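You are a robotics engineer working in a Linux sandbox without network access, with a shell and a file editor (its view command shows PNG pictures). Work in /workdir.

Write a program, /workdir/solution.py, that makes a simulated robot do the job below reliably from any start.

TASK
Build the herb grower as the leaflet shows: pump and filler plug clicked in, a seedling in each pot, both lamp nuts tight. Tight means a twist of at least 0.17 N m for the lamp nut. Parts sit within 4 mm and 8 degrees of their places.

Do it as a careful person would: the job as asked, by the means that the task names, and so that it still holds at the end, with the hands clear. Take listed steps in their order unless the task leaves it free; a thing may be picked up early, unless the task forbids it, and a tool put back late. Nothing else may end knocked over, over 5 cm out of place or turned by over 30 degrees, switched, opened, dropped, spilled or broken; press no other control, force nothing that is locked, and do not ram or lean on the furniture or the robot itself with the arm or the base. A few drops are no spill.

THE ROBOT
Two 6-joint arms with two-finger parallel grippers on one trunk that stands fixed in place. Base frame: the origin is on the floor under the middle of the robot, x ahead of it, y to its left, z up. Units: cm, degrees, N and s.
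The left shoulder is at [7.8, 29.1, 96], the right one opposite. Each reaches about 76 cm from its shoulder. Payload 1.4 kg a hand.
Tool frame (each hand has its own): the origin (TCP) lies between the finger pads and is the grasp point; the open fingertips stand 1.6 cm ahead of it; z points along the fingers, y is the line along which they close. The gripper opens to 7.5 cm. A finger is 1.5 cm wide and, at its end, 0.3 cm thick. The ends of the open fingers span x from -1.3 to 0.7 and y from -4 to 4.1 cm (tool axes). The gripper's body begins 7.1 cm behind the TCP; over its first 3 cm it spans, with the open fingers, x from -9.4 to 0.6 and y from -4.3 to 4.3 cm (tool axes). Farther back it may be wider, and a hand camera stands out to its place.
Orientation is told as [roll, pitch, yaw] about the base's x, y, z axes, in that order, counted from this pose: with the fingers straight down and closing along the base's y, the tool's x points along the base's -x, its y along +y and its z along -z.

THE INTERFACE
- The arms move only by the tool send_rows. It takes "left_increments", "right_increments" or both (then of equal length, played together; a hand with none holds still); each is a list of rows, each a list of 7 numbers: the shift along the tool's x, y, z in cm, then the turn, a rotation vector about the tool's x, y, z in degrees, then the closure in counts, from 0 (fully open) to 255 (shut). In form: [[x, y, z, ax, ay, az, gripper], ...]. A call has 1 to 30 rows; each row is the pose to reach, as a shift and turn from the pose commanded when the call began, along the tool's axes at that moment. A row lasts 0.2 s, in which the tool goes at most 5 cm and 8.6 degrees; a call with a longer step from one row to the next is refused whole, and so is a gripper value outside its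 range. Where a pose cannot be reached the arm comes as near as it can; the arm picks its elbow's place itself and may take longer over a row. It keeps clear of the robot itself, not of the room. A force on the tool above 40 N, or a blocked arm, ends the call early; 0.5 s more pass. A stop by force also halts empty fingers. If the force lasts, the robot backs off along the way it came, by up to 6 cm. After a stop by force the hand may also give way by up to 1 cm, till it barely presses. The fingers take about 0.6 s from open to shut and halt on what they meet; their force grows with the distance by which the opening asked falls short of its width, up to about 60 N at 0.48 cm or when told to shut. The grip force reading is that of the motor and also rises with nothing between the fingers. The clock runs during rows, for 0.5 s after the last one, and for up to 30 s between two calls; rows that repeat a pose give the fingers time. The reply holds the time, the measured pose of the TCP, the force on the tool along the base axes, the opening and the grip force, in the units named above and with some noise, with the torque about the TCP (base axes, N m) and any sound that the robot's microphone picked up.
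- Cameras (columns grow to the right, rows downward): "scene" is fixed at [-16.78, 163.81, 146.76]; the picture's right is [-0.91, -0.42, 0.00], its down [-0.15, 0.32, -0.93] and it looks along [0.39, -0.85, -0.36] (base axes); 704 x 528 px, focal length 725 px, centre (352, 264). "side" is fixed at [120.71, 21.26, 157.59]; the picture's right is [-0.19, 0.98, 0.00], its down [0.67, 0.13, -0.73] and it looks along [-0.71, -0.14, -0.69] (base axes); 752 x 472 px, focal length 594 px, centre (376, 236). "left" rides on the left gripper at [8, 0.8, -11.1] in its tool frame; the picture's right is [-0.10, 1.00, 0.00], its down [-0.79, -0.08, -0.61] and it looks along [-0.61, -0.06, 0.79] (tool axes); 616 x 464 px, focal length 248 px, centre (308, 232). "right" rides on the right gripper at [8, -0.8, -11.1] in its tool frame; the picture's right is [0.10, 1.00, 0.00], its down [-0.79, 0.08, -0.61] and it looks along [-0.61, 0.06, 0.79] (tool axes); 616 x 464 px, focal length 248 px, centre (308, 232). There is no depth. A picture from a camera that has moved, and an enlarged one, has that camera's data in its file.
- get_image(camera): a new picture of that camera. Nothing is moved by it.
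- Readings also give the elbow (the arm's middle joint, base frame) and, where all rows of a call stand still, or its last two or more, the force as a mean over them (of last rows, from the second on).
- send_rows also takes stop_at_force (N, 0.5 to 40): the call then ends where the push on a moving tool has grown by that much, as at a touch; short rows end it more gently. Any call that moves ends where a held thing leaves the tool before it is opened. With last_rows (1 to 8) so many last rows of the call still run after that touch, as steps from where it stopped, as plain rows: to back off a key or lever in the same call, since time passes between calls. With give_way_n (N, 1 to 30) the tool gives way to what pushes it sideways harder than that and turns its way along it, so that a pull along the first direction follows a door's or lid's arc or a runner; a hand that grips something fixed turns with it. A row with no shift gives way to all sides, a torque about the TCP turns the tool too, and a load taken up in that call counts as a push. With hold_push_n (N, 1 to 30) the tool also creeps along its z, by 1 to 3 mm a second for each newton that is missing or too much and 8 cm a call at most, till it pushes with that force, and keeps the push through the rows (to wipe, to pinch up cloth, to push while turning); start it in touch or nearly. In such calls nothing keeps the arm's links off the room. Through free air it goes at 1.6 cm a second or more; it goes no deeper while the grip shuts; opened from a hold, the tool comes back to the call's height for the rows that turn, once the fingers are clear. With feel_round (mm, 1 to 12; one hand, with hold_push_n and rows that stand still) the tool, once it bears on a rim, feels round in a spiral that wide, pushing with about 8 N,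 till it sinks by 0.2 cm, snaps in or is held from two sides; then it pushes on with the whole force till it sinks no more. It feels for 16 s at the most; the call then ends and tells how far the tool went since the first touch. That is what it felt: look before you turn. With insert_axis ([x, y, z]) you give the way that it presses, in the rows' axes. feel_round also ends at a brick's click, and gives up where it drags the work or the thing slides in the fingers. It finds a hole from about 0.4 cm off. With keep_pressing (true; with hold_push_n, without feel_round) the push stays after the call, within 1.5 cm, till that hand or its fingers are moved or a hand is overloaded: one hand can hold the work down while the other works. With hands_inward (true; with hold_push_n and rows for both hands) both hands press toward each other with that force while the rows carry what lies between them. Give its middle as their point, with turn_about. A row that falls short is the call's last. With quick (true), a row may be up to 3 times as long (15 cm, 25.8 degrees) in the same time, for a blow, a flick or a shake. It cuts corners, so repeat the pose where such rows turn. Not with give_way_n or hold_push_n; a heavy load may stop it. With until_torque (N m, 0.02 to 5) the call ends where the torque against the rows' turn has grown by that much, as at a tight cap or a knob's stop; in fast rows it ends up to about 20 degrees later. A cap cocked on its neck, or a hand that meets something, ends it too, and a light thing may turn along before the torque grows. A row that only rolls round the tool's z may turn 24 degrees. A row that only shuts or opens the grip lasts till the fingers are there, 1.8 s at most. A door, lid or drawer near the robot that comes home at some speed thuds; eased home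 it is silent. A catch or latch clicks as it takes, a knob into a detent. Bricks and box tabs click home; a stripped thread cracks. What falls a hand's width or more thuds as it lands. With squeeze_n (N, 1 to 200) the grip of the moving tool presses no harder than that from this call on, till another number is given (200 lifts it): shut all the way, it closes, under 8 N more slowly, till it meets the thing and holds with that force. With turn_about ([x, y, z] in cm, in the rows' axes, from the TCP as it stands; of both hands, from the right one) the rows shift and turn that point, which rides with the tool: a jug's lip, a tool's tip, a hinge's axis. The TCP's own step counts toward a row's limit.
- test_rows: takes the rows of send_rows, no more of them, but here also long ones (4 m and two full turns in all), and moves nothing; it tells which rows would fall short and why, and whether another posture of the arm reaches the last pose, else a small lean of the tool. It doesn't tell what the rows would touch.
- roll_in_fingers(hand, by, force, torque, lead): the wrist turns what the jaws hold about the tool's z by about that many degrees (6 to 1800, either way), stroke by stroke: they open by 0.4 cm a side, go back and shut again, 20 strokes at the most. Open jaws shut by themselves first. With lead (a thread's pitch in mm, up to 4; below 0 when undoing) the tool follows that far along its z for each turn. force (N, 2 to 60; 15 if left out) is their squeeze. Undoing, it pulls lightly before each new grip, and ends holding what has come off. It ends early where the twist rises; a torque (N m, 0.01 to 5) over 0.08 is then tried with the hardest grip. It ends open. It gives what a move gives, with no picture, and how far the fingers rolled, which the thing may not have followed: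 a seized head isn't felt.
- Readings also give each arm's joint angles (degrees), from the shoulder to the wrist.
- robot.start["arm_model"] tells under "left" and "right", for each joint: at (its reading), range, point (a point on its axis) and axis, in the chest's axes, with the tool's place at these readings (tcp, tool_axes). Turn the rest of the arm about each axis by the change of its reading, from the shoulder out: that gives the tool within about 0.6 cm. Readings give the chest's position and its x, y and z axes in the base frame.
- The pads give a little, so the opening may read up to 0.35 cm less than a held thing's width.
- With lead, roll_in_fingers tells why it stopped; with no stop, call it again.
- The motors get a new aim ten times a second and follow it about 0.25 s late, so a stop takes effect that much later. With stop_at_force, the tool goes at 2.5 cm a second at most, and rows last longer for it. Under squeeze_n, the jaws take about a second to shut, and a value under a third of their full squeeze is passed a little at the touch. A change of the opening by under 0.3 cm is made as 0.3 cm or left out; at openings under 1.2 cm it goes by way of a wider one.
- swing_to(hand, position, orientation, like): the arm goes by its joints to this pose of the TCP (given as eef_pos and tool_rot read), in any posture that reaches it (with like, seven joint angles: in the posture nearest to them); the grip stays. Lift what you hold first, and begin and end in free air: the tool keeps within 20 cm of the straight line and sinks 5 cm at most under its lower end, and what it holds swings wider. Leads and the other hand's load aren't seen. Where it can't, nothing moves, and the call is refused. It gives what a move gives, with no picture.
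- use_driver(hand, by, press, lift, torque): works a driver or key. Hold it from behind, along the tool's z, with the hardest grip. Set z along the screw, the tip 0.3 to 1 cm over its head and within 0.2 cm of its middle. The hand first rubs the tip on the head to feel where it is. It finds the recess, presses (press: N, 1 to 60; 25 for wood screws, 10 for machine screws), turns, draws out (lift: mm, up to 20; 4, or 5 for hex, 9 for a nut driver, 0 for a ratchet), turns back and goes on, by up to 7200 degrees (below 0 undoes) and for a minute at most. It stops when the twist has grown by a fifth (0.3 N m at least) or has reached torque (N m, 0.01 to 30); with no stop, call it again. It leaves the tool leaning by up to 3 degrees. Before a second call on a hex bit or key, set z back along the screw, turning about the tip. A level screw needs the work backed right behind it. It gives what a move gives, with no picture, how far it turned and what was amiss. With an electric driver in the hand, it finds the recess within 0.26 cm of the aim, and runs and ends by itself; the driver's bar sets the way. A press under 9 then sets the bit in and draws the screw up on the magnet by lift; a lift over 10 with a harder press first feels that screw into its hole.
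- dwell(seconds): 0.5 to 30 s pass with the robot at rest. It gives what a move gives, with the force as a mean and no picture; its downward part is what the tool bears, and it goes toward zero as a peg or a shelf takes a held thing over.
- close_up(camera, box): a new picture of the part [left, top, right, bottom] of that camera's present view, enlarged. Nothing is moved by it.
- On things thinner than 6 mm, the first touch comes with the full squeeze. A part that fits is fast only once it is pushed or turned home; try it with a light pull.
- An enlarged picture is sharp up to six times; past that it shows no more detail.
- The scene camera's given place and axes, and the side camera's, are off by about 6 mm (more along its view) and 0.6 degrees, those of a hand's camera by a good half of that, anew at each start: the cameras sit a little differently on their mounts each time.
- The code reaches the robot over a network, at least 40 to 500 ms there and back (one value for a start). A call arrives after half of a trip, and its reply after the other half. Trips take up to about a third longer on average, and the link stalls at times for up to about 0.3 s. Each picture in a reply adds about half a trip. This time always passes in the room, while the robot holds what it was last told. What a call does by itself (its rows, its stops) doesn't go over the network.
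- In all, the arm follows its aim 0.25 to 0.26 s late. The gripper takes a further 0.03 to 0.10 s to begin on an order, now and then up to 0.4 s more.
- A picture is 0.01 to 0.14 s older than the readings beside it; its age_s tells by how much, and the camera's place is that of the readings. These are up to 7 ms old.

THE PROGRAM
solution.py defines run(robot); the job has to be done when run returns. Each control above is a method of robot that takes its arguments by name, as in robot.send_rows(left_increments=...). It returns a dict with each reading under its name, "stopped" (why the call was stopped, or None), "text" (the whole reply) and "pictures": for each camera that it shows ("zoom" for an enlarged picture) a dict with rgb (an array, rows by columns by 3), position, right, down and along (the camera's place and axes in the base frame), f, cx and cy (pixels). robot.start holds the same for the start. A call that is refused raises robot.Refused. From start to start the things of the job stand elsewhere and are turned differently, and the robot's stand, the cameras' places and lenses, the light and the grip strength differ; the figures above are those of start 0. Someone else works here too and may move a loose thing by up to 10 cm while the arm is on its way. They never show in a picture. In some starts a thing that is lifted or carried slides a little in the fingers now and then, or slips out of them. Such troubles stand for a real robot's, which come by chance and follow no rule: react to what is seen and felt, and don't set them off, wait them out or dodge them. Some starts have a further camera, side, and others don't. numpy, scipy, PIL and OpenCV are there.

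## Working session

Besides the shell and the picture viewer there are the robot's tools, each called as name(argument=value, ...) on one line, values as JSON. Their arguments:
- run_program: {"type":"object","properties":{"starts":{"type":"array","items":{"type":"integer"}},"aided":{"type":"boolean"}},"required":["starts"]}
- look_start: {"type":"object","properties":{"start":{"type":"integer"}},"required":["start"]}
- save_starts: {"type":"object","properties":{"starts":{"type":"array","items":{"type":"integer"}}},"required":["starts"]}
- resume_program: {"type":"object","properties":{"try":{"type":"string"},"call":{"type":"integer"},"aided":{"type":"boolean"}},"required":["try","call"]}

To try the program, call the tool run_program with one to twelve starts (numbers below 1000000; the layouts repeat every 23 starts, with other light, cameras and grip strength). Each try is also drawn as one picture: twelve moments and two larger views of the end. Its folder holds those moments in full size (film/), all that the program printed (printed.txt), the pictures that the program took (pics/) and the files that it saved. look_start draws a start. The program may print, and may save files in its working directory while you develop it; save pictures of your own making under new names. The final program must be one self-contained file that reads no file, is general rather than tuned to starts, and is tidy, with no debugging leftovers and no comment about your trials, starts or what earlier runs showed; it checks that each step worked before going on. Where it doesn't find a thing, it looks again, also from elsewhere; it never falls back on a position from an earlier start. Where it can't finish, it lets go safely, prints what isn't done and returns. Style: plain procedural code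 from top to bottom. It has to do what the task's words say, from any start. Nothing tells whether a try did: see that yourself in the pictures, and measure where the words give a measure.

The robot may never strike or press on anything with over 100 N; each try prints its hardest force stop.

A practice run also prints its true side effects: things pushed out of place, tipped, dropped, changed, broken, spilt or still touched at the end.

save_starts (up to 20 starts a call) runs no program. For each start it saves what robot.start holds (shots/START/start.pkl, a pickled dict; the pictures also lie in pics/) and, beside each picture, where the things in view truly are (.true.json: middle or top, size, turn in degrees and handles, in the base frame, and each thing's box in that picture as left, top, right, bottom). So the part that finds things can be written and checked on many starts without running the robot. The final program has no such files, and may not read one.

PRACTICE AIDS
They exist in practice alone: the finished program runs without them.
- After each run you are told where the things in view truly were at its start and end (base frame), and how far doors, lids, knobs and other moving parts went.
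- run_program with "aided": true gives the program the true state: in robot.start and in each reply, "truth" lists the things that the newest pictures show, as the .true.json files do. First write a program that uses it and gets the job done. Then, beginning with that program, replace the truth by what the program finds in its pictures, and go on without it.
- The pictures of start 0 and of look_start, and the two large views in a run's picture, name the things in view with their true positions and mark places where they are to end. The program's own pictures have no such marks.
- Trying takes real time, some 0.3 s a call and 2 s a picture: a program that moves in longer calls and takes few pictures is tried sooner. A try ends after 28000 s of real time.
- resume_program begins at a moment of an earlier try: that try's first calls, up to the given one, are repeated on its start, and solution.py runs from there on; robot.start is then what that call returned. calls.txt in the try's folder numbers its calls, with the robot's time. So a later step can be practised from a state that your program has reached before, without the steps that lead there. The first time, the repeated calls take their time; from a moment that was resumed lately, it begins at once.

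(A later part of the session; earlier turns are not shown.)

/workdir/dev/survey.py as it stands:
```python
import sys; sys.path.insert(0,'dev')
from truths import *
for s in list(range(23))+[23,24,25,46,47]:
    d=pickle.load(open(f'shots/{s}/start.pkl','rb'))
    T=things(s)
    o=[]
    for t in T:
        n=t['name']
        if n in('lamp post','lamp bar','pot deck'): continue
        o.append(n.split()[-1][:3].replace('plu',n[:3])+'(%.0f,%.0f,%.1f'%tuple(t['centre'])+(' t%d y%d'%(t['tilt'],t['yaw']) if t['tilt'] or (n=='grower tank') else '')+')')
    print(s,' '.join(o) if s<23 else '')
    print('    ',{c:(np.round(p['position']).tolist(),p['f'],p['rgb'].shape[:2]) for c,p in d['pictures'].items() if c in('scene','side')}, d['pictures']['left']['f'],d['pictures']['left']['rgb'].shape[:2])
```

```bash
cd /workdir; cat src/kin.py src/geo.py src/hand.py src/parts.py src/arms.py
```

```text
import contextlib
import itertools
import math
import cv2
import numpy as np
from scipy import ndimage, sparse
from scipy.linalg import block_diag
from scipy.sparse.csgraph import connected_components
from scipy.spatial import ConvexHull, KDTree
from scipy.spatial.transform import Rotation

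# ---------------------------------------------------------------- poses

UP = np.array([0.0, 0.0, 1.0])


def unit(v):
    v = np.asarray(v, float)
    return v / (np.linalg.norm(v, axis=-1, keepdims=True) + 1e-12)


def turn(vector):
    """Rotation matrix of a rotation vector in degrees."""
    return cv2.Rodrigues(np.radians(np.asarray(vector, float)))[0]


def turn_of(R):
    """Rotation vector, in degrees, of a rotation matrix."""
    return Rotation.from_matrix(R[:3, :3]).as_rotvec(degrees=True)


def pose(p=(0, 0, 0), R=None):
    T = np.eye(4)
    T[:3, 3] = p
    if R is not None:
        T[:3, :3] = R
    return T


def inv(T):
    return pose(-T[:3, :3].T @ T[:3, 3], T[:3, :3].T)


def apply(T, points):
    return np.asarray(points, float) @ T[:3, :3].T + T[:3, 3]


def shifted(T, by):
    return pose(T[:3, 3] + np.asarray(by, float), T[:3, :3])


def about(point, vector):
    """The motion that turns by a rotation vector about a point."""
    R = turn(vector)
    return pose(point - R @ point, R)


def between(A, B, s):
    return pose(A[:3, 3] * (1 - s) + B[:3, 3] * s, A[:3, :3] @ turn(s * turn_of(A[:3, :3].T @ B[:3, :3])))


def gap(A, B):
    """Distance and angle from one pose to another."""
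    cosine = (np.sum(A[:3, :3] * B[:3, :3]) - 1) / 2
    return float(np.linalg.norm(A[:3, 3] - B[:3, 3])), math.degrees(math.acos(max(-1.0, min(1.0, cosine))))


def angle(a, b):
    return math.degrees(math.acos(max(-1.0, min(1.0, float(unit(a) @ unit(b))))))


# ---------------------------------------------------------------- the arms

HANDS = ("left", "right")
SIDE = {"left": 1.0, "right": -1.0}
ARM_BASE = {"left": np.array([6.0, 30.0, 96.0]), "right": np.array([6.0, -30.0, 96.0])}
SHOULDER_OUT, UPPER_ARM, FOREARM, ELBOW_ZERO, WRIST, HAND, CRANK = 2.0, 26.4, 25.224, 13.76, 7.4, 16.63, 4.4
JOINT_LOW = np.array([-140.0, -88.0, 18.0, -88.0, -88.0, -118.0])
JOINT_HIGH = np.array([140.0, 118.0, 175.0, 88.0, 88.0, 118.0])
FINGERS_DOWN = np.diag([-1.0, 1.0, -1.0])


def tool_turn(heading, tilt=0.0, lean=0.0):
    """Fingers down, then leant about the heading, tilted toward it, with the camera on the side away from it."""
    return turn([0, 0, heading]) @ turn([lean, 0, 0]) @ turn([0, -tilt, 0]) @ FINGERS_DOWN


def joints_read(hand, reply):
    q = reply[hand + "_joint angles"]
    s = SIDE[hand]
    return np.array([-s * q[0], q[1], q[3], q[4], s * (q[5] - 90), s * q[6]])


def pose_read(hand, reply):
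    R = Rotation.from_euler("xyz", reply[hand + "_tool_rot"], degrees=True).as_matrix() @ FINGERS_DOWN
    return pose(reply[hand + "_eef_pos"], R)


def chain(hand, q):
    """The tool's pose, and a point on each joint's axis with that axis."""
    a = np.radians(q)
    out = np.array([math.cos(a[0]), math.sin(a[0]), 0.0])
    across = np.array([-out[1], out[0], 0.0])
    slopes = (a[1], a[1] + a[2] - math.radians(ELBOW_ZERO), a[1] + a[2] + a[3])
    upper, fore, link = [out * math.sin(s) + UP * math.cos(s) for s in slopes]
    shoulder = ARM_BASE[hand] + SHOULDER_OUT * out
    elbow = shoulder + UPPER_ARM * upper
    wrist = elbow + FOREARM * fore
    knuckle = wrist + WRIST * link
    ahead = -out * math.cos(slopes[2]) + UP * math.sin(slopes[2])
    z = link * math.cos(a[4]) + across * math.sin(a[4])
    side = across * math.cos(a[4]) - link * math.sin(a[4])
    x = -ahead * math.cos(a[5]) - side * math.sin(a[5])
    y = side * math.cos(a[5]) - ahead * math.sin(a[5])
    T = pose(knuckle + HAND * z + CRANK * x, np.array([x, y, z]).T)
    return T, np.array([ARM_BASE[hand], shoulder, elbow, wrist, knuckle, knuckle]), np.array([UP, across, across, across, ahead, -z])


def joints_for(hand, T):
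    """Joint angles that give a tool pose, or each of many. They are not numbers where it is out of reach."""
    x, z = T[..., :3, 0].T, T[..., :3, 2].T
    k = (T[..., :3, 3] - ARM_BASE[hand]).T - HAND * z - CRANK * x
    azimuth = np.arctan2(k[1], k[0])
    c, s = np.cos(azimuth), np.sin(azimuth)
    slope = np.arctan2(z[0] * c + z[1] * s, z[2]) % (2 * math.pi)
    swing = np.arcsin((z[1] * c - z[0] * s) * 0.999999)
    r, h = np.hypot(k[0], k[1]) - SHOULDER_OUT - WRIST * np.sin(slope), k[2] - WRIST * np.cos(slope)
    cosine = (r * r + h * h - UPPER_ARM ** 2 - FOREARM ** 2) / (2 * UPPER_ARM * FOREARM)
    bend = np.arccos(np.where(np.abs(cosine) < 1, cosine, np.nan))
    lift = np.arctan2(r, h) - np.arctan2(FOREARM * np.sin(bend), UPPER_ARM + FOREARM * np.cos(bend))
    x_out, x_across = x[0] * c + x[1] * s, x[1] * c - x[0] * s
    x_ahead = -x_out * np.cos(slope) + x[2] * np.sin(slope)
    x_side = x_across * np.cos(swing) - (x_out * np.sin(slope) + x[2] * np.cos(slope)) * np.sin(swing)
    elbow = bend + math.radians(ELBOW_ZERO)
    return np.degrees([azimuth, lift, elbow, slope - lift - elbow, swing, np.arctan2(-x_side, -x_ahead)]).T


def leeway(q):
    """How far each joint is from the nearer end of its range."""
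    return np.nan_to_num(np.minimum(q - JOINT_LOW, JOINT_HIGH - q), nan=-99)


# ---------------------------------------------------------------- shapes made of convex solids

BLACK, BROWN, GREEN, BLUE, WHITE, METAL, WOOD, OTHER = range(8)


def solid(points, colour=OTHER, holes=(), outlined=True):
    """The convex hull of points, less its holes: bounding planes, and edges with the normals on both sides."""
    points = np.asarray(points, float)
    hull = ConvexHull(points)
    edges = []
    for i, others in enumerate(hull.neighbors):
        for corner, j in enumerate(others):
            if i < j and hull.equations[i, :3] @ hull.equations[j, :3] < 0.99999:
                a, b = points[np.delete(hull.simplices[i], corner)]
                edges.append([a, b, hull.equations[i, :3], hull.equations[j, :3]])
    planes = np.unique(np.round(hull.equations, 6) + 0.0, axis=0)
    frame = np.array(edges)
    for hole in holes:
        for a, b, _, _ in hole["edges"]:
            depth = planes[:, :3] @ ((a + b) / 2) + planes[:, 3]
            if depth.max() > -1e-3:
                edges.append([a, b, planes[depth.argmax(), :3], np.zeros(3)])
    middle = (points.min(0) + points.max(0)) / 2
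    return dict(points=points, normals=planes[:, :3], offsets=planes[:, 3], frame=frame, colour=colour, holes=holes,
                edges=np.array(edges)[:len(edges) * outlined], middle=middle,
                radius=np.linalg.norm(points - middle, axis=1).max())


def block(half_x, half_y, low, high, x=0.0, y=0.0, bevel=0.0):
    return [(x + i * (half_x - u), y + j * (half_y - bevel + u), z)
            for i in (-1, 1) for j in (-1, 1) for u in {0.0, bevel} for z in (low, high)]


def lathe(*rings, x=0.0):
    """Points on rings, each given as (radius, height), round an upright axis."""
    around = np.arange(20) * math.pi / 10
    return [(x + 1.008 * r * math.cos(a), 1.008 * r * math.sin(a), z) for r, z in rings for a in around]


def along_edges(a, b, spacing):
    """Evenly spread points on the segments from a to b, and the segment that each lies on."""
    ends = np.cumsum(np.linalg.norm(b - a, axis=1) / spacing)
    starts = np.r_[0, ends[:-1]]
    marks = np.arange(0.5, ends[-1])
    which = np.searchsorted(ends, marks)
    share = (marks - starts[which]) / (ends - starts)[which]
    return a[which] + (b - a)[which] * share[:, None], which


def shape(*solids):
    """Solids joined into one, with a skin of points along their edges."""
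    points, frame, edges = [np.vstack([s[name] for s in solids]) for name in ("points", "frame", "edges")]
    middle = (points.min(0) + points.max(0)) / 2
    radius = np.linalg.norm(points - middle, axis=1).max()
    spacing = 0.35 + radius / 20
    skin = np.vstack([points, along_edges(frame[:, 0], frame[:, 1], spacing)[0]])
    skin = skin[np.unique(np.round(1.5 * skin / spacing), axis=0, return_index=True)[1]]
    return dict(solids=solids, points=points, edges=edges, skin=skin, middle=middle, radius=radius)


def middle_of(body):
    return apply(body["T"], body["shape"]["middle"])


def ray_span(part, origin, rays, grow=0.0):
    """Where rays enter and leave a convex solid."""
    slope = rays @ part["normals"].T
    slope[slope == 0] = 1e-9
    t = (grow - part["normals"] @ origin - part["offsets"]) / slope
    return np.where(slope < 0, t, -np.inf).max(1), np.where(slope > 0, t, np.inf).min(1)


def rays_near(part, origin, rays):
    to = part["middle"] - origin
    room = to @ to - part["radius"] ** 2
    return np.arange(len(rays)) if room < 0 else np.flatnonzero(rays @ to > math.sqrt(room))


def cast(origin, rays, bodies):
    """For unit rays from one point: the distance to the first body met, that body's index and its colour there."""
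    depth, who, colour = np.full(len(rays), 1e4), np.full(len(rays), -1), np.full(len(rays), OTHER)
    for index, body in enumerate(bodies):
        R = body["T"][:3, :3]
        eye, local = (origin - body["T"][:3, 3]) @ R, rays @ R
        near = rays_near(body["shape"], eye, local)
        for part in body["shape"]["solids"] if len(near) else ():
            k = near[rays_near(part, eye, local[near])]
            if not len(k):
                continue
            enter, leave = ray_span(part, eye, local[k])
            for hole in part["holes"]:
                first, last = ray_span(hole, eye, local[k], 0.002)
                enter = np.where((first <= enter) & (enter < last), last, enter)
            hit = (enter < leave) & (enter > 0) & (enter < depth[k])
            depth[k[hit]], who[k[hit]], colour[k[hit]] = enter[hit], index, part["colour"]
    return depth, who, colour


def clearances(points, bodies, most=3.0):
    """Each point's distance to the nearest body, negative inside one, told up to `most`."""
    room = np.full(len(points), float(most))
    middle = (points.min(0) + points.max(0)) / 2
    spread = np.linalg.norm(points.max(0) - middle)
    for body in bodies:
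        if math.dist(middle_of(body), middle) > spread + body["shape"]["radius"] + most:
            continue
        local = (points - body["T"][:3, 3]) @ body["T"][:3, :3]
        for part in body["shape"]["solids"]:
            k = np.flatnonzero(((local - part["middle"]) ** 2).sum(1) < (part["radius"] + most) ** 2)
            if len(k):
                outside = (local[k] @ part["normals"].T + part["offsets"]).max(1)
                for hole in part["holes"]:
                    outside = np.maximum(outside, -(local[k] @ hole["walls"][:, :3].T + hole["walls"][:, 3]).max(1))
                room[k] = np.minimum(room[k], outside)
    return room


def hollow(points, floor=False):
    """An upright hole, open at the top and, unless it has a floor, at the bottom."""
    hole = solid(points)
    planes = np.c_[hole["normals"], hole["offsets"]]
    hole["walls"] = planes[(planes[:, 2] < 0.9) & ((planes[:, 2] > -0.9) | floor)]
    return hole


# ---------------------------------------------------------------- the shape of an arm

def finger(side):
    """One finger, from cross-sections given as (z, x from, x to, thickness); its pad lies in y = 0."""
    def through(*sections):
        return solid([(x, side * y, z) for z, x0, x1, thick in sections for x in (x0, x1) for y in (0, thick)], BLACK)
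    return shape(through((1.55, -0.7, 0.4, 0.25), (0.8, -1.25, 0.7, 0.35), (-1.3, -2.65, 0.75, 0.65)),
                 through((-1.3, -2.65, 0.75, 0.65), (-5.1, -5.8, 0.9, 2.2)),
                 through((-4.0, -5.0, 0.8, 1.7), (-5.2, -9.9, 0.9, 2.2), (-7.0, -9.9, 0.9, 2.2)))


def palm(side):
    lens = pose([8.0, 0.76 * side, -11.1], turn([0, 0, 5.6 * side]) @ turn([0, -37.7, 0]))
    return shape(solid(block(5.15, 4.3, -8.3, -6.3, x=-4.3), BLACK),
                 solid(block(1.2, 1.6, -10.5, -8.3, x=-8.3), BLACK),
                 solid(block(3.0, 3.0, -19.8, -8.3, x=-4.4, bevel=1.75), BLACK),
                 solid(block(4.7, 0.6, -12.6, -11.5, x=3.3, y=0.5 * side), BLACK),
                 solid(apply(lens, block(1.2, 1.2, -2.7, -0.2)), BLACK))


FINGERS = {side: finger(side) for side in (-1, 1)}
PALMS = {hand: palm(SIDE[hand]) for hand in HANDS}
PALM_CORNERS = [(x, y, -6.3) for x in (-9.45, 0.85) for y in (-4.3, 4.3)] + [(9.1, 0, -10.6), (10.6, 0, -12.5)]
WRIST_SHAPE = shape(solid(block(3.3, 3.6, -3.3, 4.4), BLACK), solid(block(3.5, 3.0, 3.0, 10.5, x=-6.8), BLACK))
FOREARM_SHAPE = shape(solid(block(3.5, 3.3, -4.0, 2.0, x=-2.5) + block(3.0, 3.3, 23.0, 25.0), WHITE))
UPPER_ARM_SHAPE = shape(solid(block(3.8, 4.2, -4.0, 30.0), WHITE))
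TRUNK = shape(solid(block(12, 42, 78, 86, x=4), BLACK), solid(block(8, 8, 0, 78, x=2), BLACK))


def hand_bodies(hand, T, width):
    return [dict(kind="hand", shape=PALMS[hand], T=T)] + \
           [dict(kind="hand", shape=FINGERS[side], T=T @ pose([0, side * width / 2, 0])) for side in (-1, 1)]


def arm_bodies(hand, q, width):
    T, places, axes = chain(hand, q)
    bodies = hand_bodies(hand, T, width)
    for i, link in enumerate((UPPER_ARM_SHAPE, FOREARM_SHAPE, WRIST_SHAPE)):
        z = unit(places[i + 2] - places[i + 1])
        x = np.array([axes[1, 1] * z[2], -axes[1, 0] * z[2], axes[1, 0] * z[1] - axes[1, 1] * z[0]])
        bodies.append(dict(kind="arm", shape=link, T=pose(places[i + 1], np.array([x, axes[1], z]).T)))
    return bodies


# ---------------------------------------------------------------- the kit

SOCKETS = (-15.2, 15.2)
POT_HOLES = (-10.6, -5.2, 5.2, 10.6)

SHAPES = dict(
    tank=shape(solid(block(13.87, 4.96, 0, 6.0, bevel=0.25), WHITE, [hollow(block(13.62, 4.72, 0.4, 6.0), True)]),
               *[solid(block(1.24, 1.24, 0, 5.55, x=x), WHITE, [hollow(block(0.76, 0.76, 2.4, 5.55, x=x), True)])
                 for x in SOCKETS],
               solid(lathe((1.77, 0.4), (1.77, 1.33)), GREEN, [hollow(lathe((1.45, 0.4), (1.45, 1.33)))])),
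    deck=shape(solid(block(13.9, 5.0, 0.7, 1.03), GREEN, [hollow(lathe((1.94, 0.7), (1.94, 1.03), x=x)) for x in POT_HOLES]),
               solid(block(13.4, 4.5, 0, 0.7), GREEN, [hollow(block(13.2, 4.3, 0, 0.7))]),
               solid(lathe((1.49, 1.03), (1.49, 3.07)), GREEN, [hollow(lathe((1.0, 1.03), (1.0, 3.07)))])),
    bar=shape(solid(block(16.8, 1.9, 0, 1.28), WHITE, [hollow(lathe((0.41, 0), (0.41, 1.28), x=x)) for x in SOCKETS]),
              solid(block(10.95, 0.78, 1.28, 1.55), GREEN)),
    post=shape(solid(block(0.69, 0.69, 0, 14.95, bevel=0.06), METAL), solid(lathe((0.29, 14.95), (0.29, 17.0), (0.17, 17.15)), METAL)),
    pot=shape(solid(lathe((1.35, 0), (1.83, 3.18)), BLACK, [hollow(lathe((1.2, 0.3), (1.65, 3.18)), True)]),
              solid(lathe((2.29, 3.18), (2.29, 4.28)), BLACK, [hollow(lathe((1.7, 3.18), (1.7, 4.28)))])),
    pump=shape(solid(lathe((1.39, 0), (1.39, 2.4)), BLACK), solid(lathe((1.22, 2.4), (1.22, 3.95)), BLACK),
               solid(lathe((0.38, 3.95), (0.38, 4.47)), BLUE)),
    seedling=shape(solid(lathe((0.95, 0), (1.47, 2.8), (1.49, 4.8)), BROWN), solid(block(0.1, 0.1, 4.8, 6.7), GREEN, (), False)),
    plug=shape(solid(lathe((0.88, 0), (0.88, 0.6)), BLUE), solid(lathe((1.45, 0.6), (1.45, 1.8)), BLUE)),
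    nut=shape(solid(lathe((1.19, 0), (1.24, 0.15), (1.24, 1.05), (1.19, 1.2)), GREEN, [hollow(lathe((0.32, 0), (0.32, 1.2)))])))

COUNTS = dict(tank=1, deck=1, bar=1, post=2, pot=4, pump=1, seedling=4, plug=1, nut=2)

# The tilts at which each part can rest, and the height over the table at which it is looked for.
RESTS = dict(tank=(0,), deck=(0,), bar=(0,), post=(90,), pot=(0, 75, 180), pump=(0, 92), seedling=(0, 80),
             plug=(0, 45, 90, 180), nut=(0, 90))
HEIGHTS = dict(tank=6.3, deck=1.9, bar=2.0, post=2.4, pot=2.8, pump=1.9, seedling=2.0, plug=1.6, nut=1.2)


# ---------------------------------------------------------------- where an arm truly is

JOB = {}
ARMS = {}

# An arm's faults: joint zeros, sag per N m, backlash, the slack of joint 5, the trim and the camera's seat.
# The trim is a shift and turn of the whole arm, made by the joints, that takes out most of what the zeros do to the tool.
ZEROS, SAG, LASH, SLACK, TRIM, SEAT = (slice(a, b) for a, b in ((0, 6), (6, 12), (12, 18), (18, 19), (19, 25), (25, 31)))
USUAL_FAULTS = np.r_[[0] * 6, 0, 0.044, 0.04, 0.34, 0.33, 0.3, -0.1, [-0.045] * 5, 0.15, 0.08, 0, -0.18, 0, -0.72, [0] * 7]
FAULT_DOUBT = np.r_[1, 0.7, 0.7, [3.5] * 3, [0.008] * 3, [0.08] * 3, [0.03] * 6, 0.05, [0.12] * 3, [0.15] * 3, [0.3] * 6]
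TRIM_PER_ZERO = np.array([[0, 0, 0.46, 0.41, 0, 0], [0, 0, 0, 0, -0.142, 0.079], [0, 0, 0.18, -0.081, 0, 0],
                          [0, 0, 0, 0, 0, 0], [0, -0.88, -0.33, 0, 0, 0], [-1, 0, 0, 0, -0.246, 0]])
MOST_TRIM = 8.6


class Trouble(Exception):
    """A step that didn't go as it should."""


def begin(robot):
    JOB.clear()
    JOB.update(robot=robot, scene=[dict(kind="trunk", shape=TRUNK, T=pose())], lenses={}, lost={}, clicked=False, attempt=0)
    for camera, picture in robot.start["pictures"].items():
        JOB["lenses"][camera] = dict(lens_of(picture), T=camera_read(picture), gain=np.ones(3))
    for hand in HANDS:
        read = pose_read(hand, robot.start)
        ARMS[hand] = dict(command=read, aim=read, lead=np.zeros(6), way=np.zeros(6), counts=0, load=None, faults=USUAL_FAULTS.copy(),
                          mount=inv(read) @ camera_read(robot.start["pictures"][hand]))
    note(robot.start)


def lens_of(picture):
    return dict(f=picture["f"], centre=np.array([picture["cx"], picture["cy"]]) - 0.5, size=np.array(picture["rgb"].shape[1::-1]))


def camera_read(picture):
    axes = np.array([picture["right"], picture["down"], picture["along"]]).T
    return pose(picture["position"], Rotation.from_matrix(axes).as_matrix())


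def joint_errors(hand, q, way):
    """How far the joints are from their readings, and how that changes with each of the arm's faults."""
    T, places, axes = chain(hand, q)
    centres = np.array([places[1], (places[1] + places[2]) / 2, (places[2] + places[3]) / 2,
                        places[4] + 5 * axes[4], places[4], apply(T, [-4.2, 0, -9])])
    borne = np.triu(np.tile([0, 1.5, 1.0, 0.45, 0.4, 0.7], (6, 1))) * 0.0981
    levers = borne @ centres - borne.sum(1)[:, None] * places
    torques = axes[:, 1] * levers[:, 0] - axes[:, 0] * levers[:, 1]
    trimming = np.linalg.inv(np.c_[np.radians(np.cross(axes, ARM_BASE[hand] - places)), axes].T)
    trim = trimming @ ARMS[hand]["faults"][TRIM]
    worst = np.abs(trim).argmax()
    effects = np.c_[np.eye(6), np.diag(torques), np.diag(way), np.eye(6)[4] * np.tanh(torques / 0.1),
                    trimming * MOST_TRIM / max(MOST_TRIM, abs(trim[worst])), np.zeros((6, 6))]
    errors = effects @ ARMS[hand]["faults"]
    if abs(trim[worst]) > MOST_TRIM:
        effects[:, TRIM] -= np.outer(trim / trim[worst], effects[worst, TRIM])
    return errors, effects


def readings_for(hand, true, way=np.zeros(6)):
    q = true
    for _ in range(4):
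        q = np.maximum(true - joint_errors(hand, q, way)[0], JOINT_LOW - 1)
    return q


def seat_of(hand):
    seat = ARMS[hand]["faults"][SEAT]
    return pose(seat[:3], turn(seat[3:]))


def note(reply):
    """Take a reply's readings, and work out where the arms and their loads truly are."""
    JOB["reply"] = reply
    JOB["clicked"] |= any(line.startswith("heard") and ("snap" in line or "click" in line) for line in reply["text"].split("\n"))
    for hand, arm in ARMS.items():
        q = joints_read(hand, reply)
        true = q + joint_errors(hand, q, arm["way"])[0]
        arm.update(q=q, true=true, read=pose_read(hand, reply), width=reply[hand + "_grip_width"],
                   force=np.array(reply.get(hand + "_mean force", reply[hand + "_ft_force"])),
                   moment=np.array(reply[hand + "_moment"]))
        arm["mend"] = chain(hand, true)[0] @ inv(chain(hand, q)[0])
        arm["T"] = arm["mend"] @ arm["read"]
        if arm["load"]:
            arm["load"]["T"] = arm["T"] @ arm["grasp"]


def ask(control, **arguments):
    reply = getattr(JOB["robot"], control)(**arguments)
    note(reply)
    return reply


def reach(hand, T, margin=3.0):
    """True joint angles for a true tool pose, or None where they or their readings would be out of range."""
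    q = joints_for(hand, T)
    least = leeway(q).min()
    if margin < least < margin + MOST_TRIM:
        least = leeway(q - joint_errors(hand, q, np.zeros(6))[0]).min()
    return q if least > margin else None


def robot_bodies(hand):
    return arm_bodies(hand, ARMS[hand]["true"], ARMS[hand]["width"])


# ---------------------------------------------------------------- moving an arm

def counts_for(width):
    return int(np.clip(round((7.5 - width) * 34.3), 0, 255))


def commands_for(hand, path):
    """The poses to command for a path of true joint angles."""
    arm = ARMS[hand]
    commands = []
    for before, q in zip([arm["true"]] + path, path):
        arm["way"] = np.clip(arm["way"] + (q - before) / 0.4, -1, 1)
        commands.append(chain(hand, readings_for(hand, q, arm["way"]))[0])
    arm["aim"] = chain(hand, path[-1])[0]
    return commands


def in_steps(start, poses, length=4.8, degrees=8.4):
    """The poses, with more between them wherever a step would be longer than allowed."""
    steps = []
    for A, B in zip([start] + poses, poses):
        count = max(1, math.ceil(max(np.divide(gap(A, B), (length, degrees)))))
        steps += [between(A, B, (i + 1) / count) for i in range(count)]
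    return steps


def send(commands, **options):
    """Play commanded poses for one hand or both."""
    most = 25 if options.get("quick") else 8.4
    commands = {hand: in_steps(ARMS[hand]["command"], poses, 4.8, most) for hand, poses in commands.items()}
    count = max(map(len, commands.values()))
    for first in range(0, count, 30):
        rows = {}
        for hand, poses in commands.items():
            arm = ARMS[hand]
            batch = [poses[min(i, len(poses) - 1)] for i in range(first, min(first + 30, count))]
            steps = [inv(arm["command"]) @ T for T in batch]
            rows[hand + "_increments"] = [[*D[:3, 3].tolist(), *turn_of(D).tolist(), arm["counts"]] for D in steps]
            arm["command"] = batch[-1]
        stopped = ask("send_rows", **rows, **options)["stopped"]
        if stopped:
            for hand in commands:
                anchor(hand)
            raise Trouble(stopped)


def anchor(hand):
    """Command an arm to stand where it is, so that its commanded pose is known again."""
    arm, reply = ARMS[hand], JOB["reply"]
    arm.update(command=arm["read"], aim=arm["T"], lead=np.zeros(6))
    with contextlib.suppress(JOB["robot"].Refused):
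        ask("swing_to", hand=hand, position=reply[hand + "_eef_pos"], orientation=reply[hand + "_tool_rot"],
            like=reply[hand + "_joint angles"])


def follow(hand, path, **options):
    send({hand: commands_for(hand, path)}, **options)


def by_joints(hand, a, b, length=3.5, degrees=7.0):
    """A path that turns all joints evenly from one set of angles to another."""
    poses = [chain(hand, a + (b - a) * s)[0] for s in np.linspace(0, 1, 5)]
    count = max(1, math.ceil(4 * np.max([np.divide(gap(A, B), (length, degrees)) for A, B in zip(poses, poses[1:])])))
    return [a + (b - a) * (i + 1) / count for i in range(count)]
```

```bash
cd /workdir; cat src/see.py src/fit.py src/calib.py src/survey.py
```

```text
# ---------------------------------------------------------------- taking pictures

def project(view, points):
    """Pixel places and depths of points in a view."""
    C = view["eye"]["T"]
    local = (points - C[:3, 3]) @ C[:3, :3]
    depth = np.maximum(local[..., 2], 0.3)
    return view["f"] * local[..., :2] / depth[..., None] + view["centre"], local[..., 2]


def rays_of(view, pixels):
    flat = (pixels - view["centre"]) / view["f"]
    return unit(np.c_[flat, np.ones(len(flat))]) @ view["eye"]["T"][:3, :3].T


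def in_picture(view, pixels, depth, border=3):
    return (depth > 2) & np.all((pixels > border) & (pixels < view["size"] - 1 - border), axis=-1)


def sample(image, pixels):
    pixels = pixels.astype(np.float32)
    return cv2.remap(image, pixels[..., 0], pixels[..., 1], cv2.INTER_LINEAR, borderMode=cv2.BORDER_REPLICATE)


def ramp(values, nought, full):
    return np.clip((values - nought) / (full - nought), 0, 1)


def colours_of(rgb):
    """How well balanced pixels suit each of the named colours, from 0 to 1, along a last axis."""
    r, g, b = np.moveaxis(np.log(rgb + np.float32(12)), -1, 0)
    light = (r + g + b) / 3
    leaf = ramp(g - r, 0.05, 0.2) * ramp(g - b, 0.08, 0.25)
    blue = ramp(b - r, 0.3, 0.6) * ramp(b - g, 0.12, 0.3)
    plain = (1 - leaf) * (1 - blue)
    dark, ruddy = np.maximum(plain * ramp(light, 4.45, 4.0), ramp(light, 3.6, 3.2)), ramp(r - g, 0.12, 0.26)
    return np.stack([dark * (1 - 0.3 * ruddy),
                     dark * (0.7 + 0.3 * ruddy),
                     leaf * ramp(b - r, -0.5, -0.25),
                     blue,
                     plain * ramp(light, 4.2, 4.7) * ramp(b - r, -0.26, -0.13),
                     plain * ramp(light, 3.8, 4.2) * ramp(b - r, -0.36, -0.16),
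                     plain * ramp(light, 3.9, 4.3) * ramp(b - r, -0.13, -0.28),
                     np.ones_like(light)], axis=-1)


def balance(view):
    """Take the camera's brightness and colour cast out of a view."""
    view["balanced"] = cv2.GaussianBlur(view["rgb"] * np.float32(JOB["lenses"][view["camera"]]["gain"]), (0, 0), 0.6)


def covered_by(view, bodies):
    """The part of a picture that these bodies cover, with a rim round it."""
    u, v = np.meshgrid(np.arange(3.5, view["size"][0], 8), np.arange(3.5, view["size"][1], 8))
    who = cast(view["eye"]["T"][:3, 3], rays_of(view, np.c_[u.ravel(), v.ravel()]), bodies)[1].reshape(u.shape)
    return cv2.resize(cv2.dilate((who >= 0).astype(np.uint8), np.ones((3, 3))), tuple(view["size"].tolist())) > 0


def camera_now(camera):
    """A camera as it stands, without a picture."""
    lens = JOB["lenses"][camera]
    if camera in HANDS:
        return dict(lens, eye=dict(T=ARMS[camera]["T"] @ ARMS[camera]["mount"] @ seat_of(camera), doubt=(0.08, 0.1)))
    return dict(lens, eye=dict(T=lens["T"], doubt=(0.2, 0.06)))


def take(camera, points=None):
    """A view from a camera: the whole picture, or the part round some points, enlarged."""
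    view = dict(camera_now(camera), camera=camera)
    if points is None:
        picture = JOB["robot"].get_image(camera=camera)["pictures"][camera]
    else:
        pixels = np.clip(project(view, points)[0], 0, view["size"])
        half = np.clip((np.ptp(pixels, axis=0) / view["size"]).max(), 1 / 6, 1) * view["size"] / 2
        middle = np.clip((pixels.min(0) + pixels.max(0)) / 2, half, view["size"] - half)
        box = np.round(np.r_[middle - half, middle + half]).astype(int).tolist()
        picture = JOB["robot"].close_up(camera=camera, box=box)["pictures"]["zoom"]
    view.update(lens_of(picture), rgb=picture["rgb"], arms=robot_bodies("left") + robot_bodies("right"))
    if camera in HANDS:
        arm = ARMS[camera]
        view.update(q=arm["q"], way=arm["way"], read=camera_read(picture))
        view["eye"]["T"] = arm["mend"] @ view["read"] @ seat_of(camera)
    view["hidden"] = covered_by(view, view["arms"])
    balance(view)
    return view


# ---------------------------------------------------------------- fitting shapes to pictures

CONTRASTS = np.array([[0.33, 0.7, -0.35], [0.33, -0.7, -0.35], [0.33, 0.0, 0.7]], np.float32)
SWELL = 0.04  # how much fatter or thinner than its shape a thing may look


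def outline(body, view, scene):
    """Points on the edges of a body that a view should show, with the colours expected on both sides.

    A face that is seen nearly edge on mirrors the room, so no colour is expected of it."""
    origin = view["eye"]["T"][:3, 3]
    eye = apply(inv(body["T"]), origin)
    a, b, left, right = body["shape"]["edges"].transpose(1, 0, 2)
    sees_left, sees_right = ((eye - a) * left).sum(1) > 0, ((eye - a) * right).sum(1) > 0
    shown = (sees_left != sees_right) | (sees_left & ((left * right).sum(1) < 0.5))
    a, b = a[shown], b[shown]
    spacing = np.maximum(4 * np.linalg.norm((a + b) / 2 - eye, axis=1) / view["f"], 0.05 + body["shape"]["radius"] / 80)
    local, which = along_edges(a, b, spacing)
    points = apply(body["T"], local)
    pixels, depth = project(view, points)
    keep = in_picture(view, pixels, depth)
    if keep.sum() < 6:
        return None
    local, points, pixels, depth, which = local[keep], points[keep], pixels[keep], depth[keep], which[keep]
    tangent = unit(project(view, points + 0.01 * unit(b - a)[which] @ body["T"][:3, :3].T)[0] - pixels)
    normal = tangent[:, ::-1] * [1, -1]
    scale = view["f"] / depth
    aside = np.maximum(1.2, 0.05 * scale)[:, None] * normal
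    bodies = [body] + [other for other in scene if other is not body] + view["arms"]
    met, who, colour = [v.reshape(5, -1) for v in
                        cast(origin, rays_of(view, np.vstack([pixels + k * aside for k in (0, -1, 1, -3, 3)])), bodies)]
    distance = np.linalg.norm(points - origin, axis=1)
    covered = (who > 0) & (met < distance - 0.3) & (who >= len(bodies) - len(view["arms"]))
    keep = (met[0] > distance - 0.15) & ~covered.any(0) & (who[1:3] == 0).any(0)
    keep &= (colour[1] != colour[2]) | ~np.isin(colour[1], (BLACK, BROWN))
    colour[1:3][(who[1:3] == who[3:]) & (np.abs(met[1:3] - met[3:]) * scale > 7 * np.linalg.norm(aside, axis=1))] = OTHER
    if keep.sum() < 6:
        return None
    return dict(body=body, view=view, local=local[keep], pixels=pixels[keep], normal=normal[keep], scale=scale[keep],
                colours=colour[1:3, keep].T, outward=(who[1, keep] == 0) * 1.0 - (who[2, keep] == 0))


def search_edges(line, reach):
    """Look across an outline, `reach` cm to either side, for the three likeliest edges at each point."""
    step = np.maximum(0.6, reach * line["scale"] / 14)
    steps = np.arange(-17, 18)
    across = line["pixels"][:, None] + (step[:, None] * steps)[..., None] * line["normal"][:, None]
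    sideways = (line["normal"][:, ::-1] * [1, -1] * np.maximum(1.2, 0.04 * line["scale"])[:, None])[:, None]
    rgb = sum(sample(line["view"]["balanced"], across + k * sideways) for k in (-1, 0, 1)) / 3
    slope = np.linalg.norm((rgb[:, 2:] - rgb[:, :-2]) @ CONTRASTS, axis=2)
    before, here, after = slope[:, 1:-3], slope[:, 2:-2], slope[:, 3:-1]
    place = (steps[3:-3] + np.clip(0.5 * (after - before) / np.maximum(2 * here - before - after, 1e-3), -0.5, 0.5))
    place *= step[:, None]
    score = here ** 2 / (here ** 2 + 12.0 ** 2) * (here >= before) * (here > after) * (here > 4)
    score *= np.abs(place) < (reach * line["scale"] + 2)[:, None]
    suits = np.take_along_axis(colours_of(rgb), line["colours"][:, None], 2)
    unknown = line["colours"] == OTHER
    suits -= 0.7 * suits[..., ::-1] * (unknown > unknown[:, ::-1])[:, None]
    score *= (0.15 + 0.85 * suits[:, :-6, 0]) * (0.15 + 0.85 * suits[:, 6:, 1])
    best = np.argsort(-score, axis=1)[:, :3]
    line["found"], line["score"] = np.take_along_axis(place, best, 1), np.take_along_axis(score, best, 1)


def alone(body, *doubt):
    """A group of one body, with its doubt told about its middle."""
    return [body], doubt, pose(middle_of(body))


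def fit(views, groups, scene, reaches=(0.6, 0.25, 0.1), steady=False):
    """Move bodies, and within their doubt the cameras, till the outlines lie on the edges in the pictures.

    A group holds bodies that move as one, how far they may be from where they are believed to be, in cm and degrees,
    and the frame in which that is told. Each body is given the number of its outline points in view, the share of
    them that found an edge, and that share for the direction in which it is least."""
    eyes = {id(view["eye"]): view["eye"] for view in views}.values()
    bodies = [body for group in groups for body in group[0]]
    groups = groups + [([eye], (1e-3, 1e-3) if steady else eye["doubt"], eye["T"]) for eye in eyes]
    pivots = [frame[:3, 3].copy() for _, _, frame in groups]
    number = {id(thing): i for i, group in enumerate(groups) for thing in group[0]}
    firmness = block_diag(*[frame[:3, :3] / half ** 2 @ frame[:3, :3].T for _, doubt, frame in groups
                            for half in np.repeat(doubt, 6 // len(doubt)).reshape(2, 3)])
    slots, moved = np.arange(len(firmness)).reshape(-1, 6), np.zeros(len(firmness))
    lines = []
    for reach in reaches:
        lines = [line for view in views for body in bodies for line in [outline(body, view, scene)] if line]
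        for line in lines:
            search_edges(line, reach)
        for width in np.array([0.7, 0.5, 0.35, 0.25, 0.2]) * reach:
            H, g = firmness.copy(), -firmness @ moved
            for line in lines:
                body, view = line["body"], line["view"]
                C = view["eye"]["T"]
                points = apply(body["T"], line["local"])
                pixels, depth = project(view, points)
                misses = line["found"] - ((pixels - line["pixels"]) * line["normal"]).sum(1)[:, None]
                trust = line["score"] / (1 + misses ** 2 / (1 + (1.5 * width * line["scale"][:, None]) ** 2)) ** 2
                pick = np.arange(len(trust)), trust.argmax(1)
                noise = np.hypot(0.6, 0.03 * line["scale"])
                line["good"] = (np.abs(misses[pick]) < 2 * noise) & (line["score"][pick] > 0.08)
                weight = trust[pick] / noise ** 2 / (3 + len(noise) / (10 * body["shape"]["radius"]))
                pull = np.c_[view["f"] * line["normal"], -((pixels - view["centre"]) * line["normal"]).sum(1)]
                pull = line["pull"] = pull / np.maximum(depth, 1)[:, None] @ C[:3, :3].T
                i, j = number[id(body)], number[id(view["eye"])]
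                J = np.c_[pull, np.radians(np.cross(points - pivots[i], pull)), -pull, -np.radians(np.cross(points - pivots[j], pull))]
                k, swell = np.r_[slots[i], slots[j]], SWELL * line["outward"] * line["scale"]
                weighed = (J - np.outer(swell, swell * weight @ J) / (1 + swell * weight @ swell)) * weight[:, None]
                H[np.ix_(k, k)] += weighed.T @ J
                g[k] += weighed.T @ misses[pick]
            change = np.linalg.solve(H, g)
            moved += change
            for group, pivot, step in zip(groups, pivots, change.reshape(-1, 6)):
                for thing in group[0]:
                    thing["T"] = shifted(about(pivot, step[3:]) @ thing["T"], step[:3])
                pivot += step[:3]
    for body in bodies:
        good = np.concatenate([line["good"] for line in lines if line["body"] is body] + [[False]])
        pull = unit(np.vstack([line["pull"] for line in lines if line["body"] is body] + [UP]))
        shares = np.linalg.eigvals(np.linalg.solve(pull.T @ pull + np.eye(3), pull[good].T @ pull[good] + good.mean() * np.eye(3)))
        body.update(seen=len(good) - 1, match=good.mean(), weakest=shares.real.min())
    return lines


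# ---------------------------------------------------------------- learning the arms' faults from pictures of the room

def landmarks(view):
    """Describe the distinct spots of a picture that aren't on the robot."""
    grey = cv2.cvtColor(view["rgb"], cv2.COLOR_RGB2GRAY)
    spots, marks = cv2.SIFT_create(2000, contrastThreshold=0.015).detectAndCompute(grey, (~view["hidden"]).astype(np.uint8))
    if len(spots) < 2:
        return np.zeros((2, 2)), np.zeros((2, 128), np.float32)
    flat = (np.array([spot.pt for spot in spots]) - 0.25 - view["centre"]) / view["f"]
    return flat, np.sqrt(marks / marks.sum(1, keepdims=True))


def tracks(views, spots, slack):
    """Spots that several views share: each sighting's view, the spot's number and its place in the picture plane."""
    first = np.cumsum([0] + [len(flat) for flat, _ in spots])
    rays = [unit(np.c_[flat, np.ones(len(flat))]) @ view["eye"]["T"][:3, :3].T for view, (flat, _) in zip(views, spots)]
    links = []
    for i, j in itertools.combinations(range(len(views)), 2):
        likeness = spots[i][1] @ spots[j][1].T
        a, b = np.arange(len(likeness)), likeness.argmax(1)
        best = likeness[a, b]
        keep = best >= likeness.max(0)[b]
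        likeness[a, b] = 0
        keep &= 1 - best < 0.65 * (1 - likeness.max(1))
        base = views[j]["eye"]["T"][:3, 3] - views[i]["eye"]["T"][:3, 3]
        keep &= np.abs((unit(np.cross(base, rays[i])) * rays[j][b]).sum(1)) < slack
        a, b = a[keep], b[keep]
        if slack > 0.02:
            agree = cv2.findEssentialMat(spots[i][0][a], spots[j][0][b], np.eye(3), cv2.RANSAC, 0.99, 0.004, 100)[1] \
                if len(a) >= 14 else None
            if agree is None or agree.sum() < 13:
                continue
            a, b = a[agree.ravel() > 0], b[agree.ravel() > 0]
        links.append(np.c_[a + first[i], b + first[j]])
    links = np.vstack(links).T
    graph = sparse.coo_matrix((np.ones(links.shape[1]), tuple(links)), shape=(first[-1], first[-1]))
    seen = np.repeat(np.arange(len(views)), np.diff(first)), connected_components(graph, directed=False)[1]
    return sift_tracks((*seen, np.vstack([flat for flat, _ in spots])), np.ones(first[-1], bool))


def sift_tracks(sightings, keep):
    where, which, flat = sightings
    pairs = np.unique(np.c_[which, where][keep], axis=0)
    keep = keep & (np.bincount(pairs[:, 0], minlength=which.max() + 1)[which] >= 3)
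    return where[keep], np.unique(which[keep], return_inverse=True)[1], flat[keep]


def sum_by(which, values):
    total = np.zeros((which.max() + 1, *values.shape[1:]))
    np.add.at(total, which, values)
    return total


def cross_rays(cameras, sightings):
    """The points where the sight lines of each spot meet, and by what angle each line misses."""
    where, which, flat = sightings
    origins = cameras[where, :3, 3]
    rays = unit(np.einsum("nij,nj->ni", cameras[where, :3, :3], np.c_[flat, np.ones(len(flat))]))
    misses = np.ones(len(rays))
    for _ in range(4):
        M = (np.eye(3) - rays[:, :, None] * rays[:, None]) / (misses[:, None, None] + 0.01)
        points = np.linalg.solve(sum_by(which, M) + 1e-9 * np.eye(3), sum_by(which, M @ origins[..., None]))[..., 0]
        misses = np.linalg.norm(unit(points[which] - origins) - rays, axis=1)
    return points, misses


def place_cameras(views, jitter):
    """Set the views' cameras by the arms' faults. Gives them, and how they move with the faults and the jitter."""
    size = len(USUAL_FAULTS)
    effects = np.zeros((len(views), 6, 2 * size + jitter.size))
    for i, view in enumerate(views):
        hand, first = view["camera"], size * HANDS.index(view["camera"])
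        errors, changes = joint_errors(hand, view["q"], view["way"])
        T, places, axes = chain(hand, view["q"] + errors + jitter[i])
        C = view["eye"]["T"] = T @ inv(chain(hand, view["q"])[0]) @ view["read"] @ seat_of(hand)
        turns = np.c_[np.radians(np.cross(axes, C[:3, 3] - places)), axes].T
        effects[i, :, first:first + size] = turns @ changes
        effects[i, :, first:first + size][:, SEAT] = np.kron(np.eye(2), C[:3, :3])
        effects[i, :, 2 * size + 6 * i:2 * size + 6 * i + 6] = turns
    return np.array([view["eye"]["T"] for view in views]), effects.reshape(6 * len(views), -1)


def adjust(views, sightings, jitter, widths):
    """Bundle adjustment of the arms' faults. Gives the spots whose place came out surely."""
    where, which, flat = sightings
    surprise = np.diag(1 / FAULT_DOUBT)
    surprise[TRIM, ZEROS] = -TRIM_PER_ZERO / FAULT_DOUBT[TRIM, None]
    firmness = block_diag(surprise.T @ surprise, surprise.T @ surprise, np.eye(jitter.size) / 0.08 ** 2)
    points = None
    for width in np.array(widths) / views[0]["f"]:
        cameras, effects = place_cameras(views, jitter)
        if points is None or width > 0.005:
            points = cross_rays(cameras, sightings)[0]
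        R, offset = cameras[where, :3, :3], points[which] - cameras[where, :3, 3]
        local = np.einsum("nji,nj->ni", R, offset)
        depth = np.maximum(local[:, 2:], 3)
        misses = flat - local[:, :2] / depth
        trust = (local[:, 2] > 3) / (1 + (misses ** 2).sum(1) / width ** 2)
        weight = (trust / (0.6 * width))[:, None]
        pull = (R[:, :, :2].transpose(0, 2, 1) - (local[:, :2] / depth)[..., None] * R[:, None, :, 2]) * (weight / depth)[..., None]
        swing = -np.concatenate([pull, np.radians(np.cross(offset[:, None], pull))], axis=2)
        rows = np.arange(len(flat) + 1)
        by_point = sparse.bsr_matrix((pull, which, rows)).tocsr()
        by_camera = sparse.bsr_matrix((swing, where, rows), shape=(2 * len(flat), 6 * len(views))).tocsr()
        spread = np.linalg.inv(sum_by(which, pull.transpose(0, 2, 1) @ pull) + 1e-6 * np.eye(3))
        loose = sparse.bsr_matrix((spread, np.arange(len(points)), np.arange(len(points) + 1))).tocsr()
        shared, wanted = by_camera.T @ by_point, (misses * weight).ravel()
        H = effects.T @ (by_camera.T @ by_camera - shared @ loose @ shared.T).toarray() @ effects
        g = effects.T @ (by_camera.T @ wanted - shared @ (loose @ (by_point.T @ wanted)))
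        unusual = np.concatenate([ARMS[hand]["faults"] - USUAL_FAULTS for hand in HANDS] + [jitter.ravel()])
        change = np.linalg.solve(H + firmness, g - firmness @ unusual)
        for hand, step in zip(HANDS, change[:-jitter.size].reshape(2, -1)):
            ARMS[hand]["faults"] += step
        jitter += change[-jitter.size:].reshape(-1, 6)
        points += (loose @ (by_point.T @ wanted - shared.T @ (effects @ change))).reshape(-1, 3)
    return points[(np.trace(spread, axis1=1, axis2=2) < 0.5 ** 2) & (np.bincount(which, trust > 0.4) >= 3)]


def calibrate(views):
    """Learn the arms' faults. Gives points on the surfaces around."""
    spots = [landmarks(view) for view in views]
    jitter = np.zeros((len(views), 6))
    for slack, widths in ((0.25, (30, 20, 20, 10, 10, 5, 5, 3, 2, 1, 1)), (0.008, (2, 1, 0.7, 0.7, 0.7))):
        sightings = tracks(views, spots, slack)
        misses = cross_rays(place_cameras(views, jitter)[0], sightings)[1]
        points = adjust(views, sift_tracks(sightings, misses < 1.5 * slack), jitter, widths)
        print('   sightings',len(misses),np.bincount(sightings[0]).min(),'median miss px',round(np.median(misses)*247,2),'jit',jitter.std(0),len(points))  # DEV
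    return points


# ---------------------------------------------------------------- a first look round

# Poses of the left hand, high above any table: x, y, z, heading, tilt and lean. The right hand mirrors them.
SURVEY = ((46, 11, 93, 15, 60, -30), (37, 12, 93, 35, 20, -35), (40, 11, 95, 35, -10, -15), (51, 30, 93, 95, 15, -5),
          (45, 37, 94, 90, 60, -5), (30, 60, 95, 60, 45, 0), (20, 54, 95, 70, 0, 10), (23, 59, 102, 15, -5, 25),
          (27, 66, 107, -35, 0, 35), (35, 64, 94, -15, 30, -5), (39, 58, 92, -35, 60, 25), (32, 40, 92, -45, 50, -10),
          (52, 22, 93, -70, 65, 40), (54, 21, 109, -95, -15, 40), (48, 26, 98, -5, 25, 0))


def survey():
    """Views of the table and the room from many poses of both hands."""
    views = []
    for x, y, z, heading, tilt, lean in SURVEY:
        goals = {hand: joints_for(hand, pose([x, y * s, z], tool_turn(heading * s, tilt, lean * s))) for hand, s in SIDE.items()}
        send({hand: commands_for(hand, by_joints(hand, ARMS[hand]["true"], q) + [q]) for hand, q in goals.items()})
        views += [take(hand) for hand in HANDS]
    return views
```

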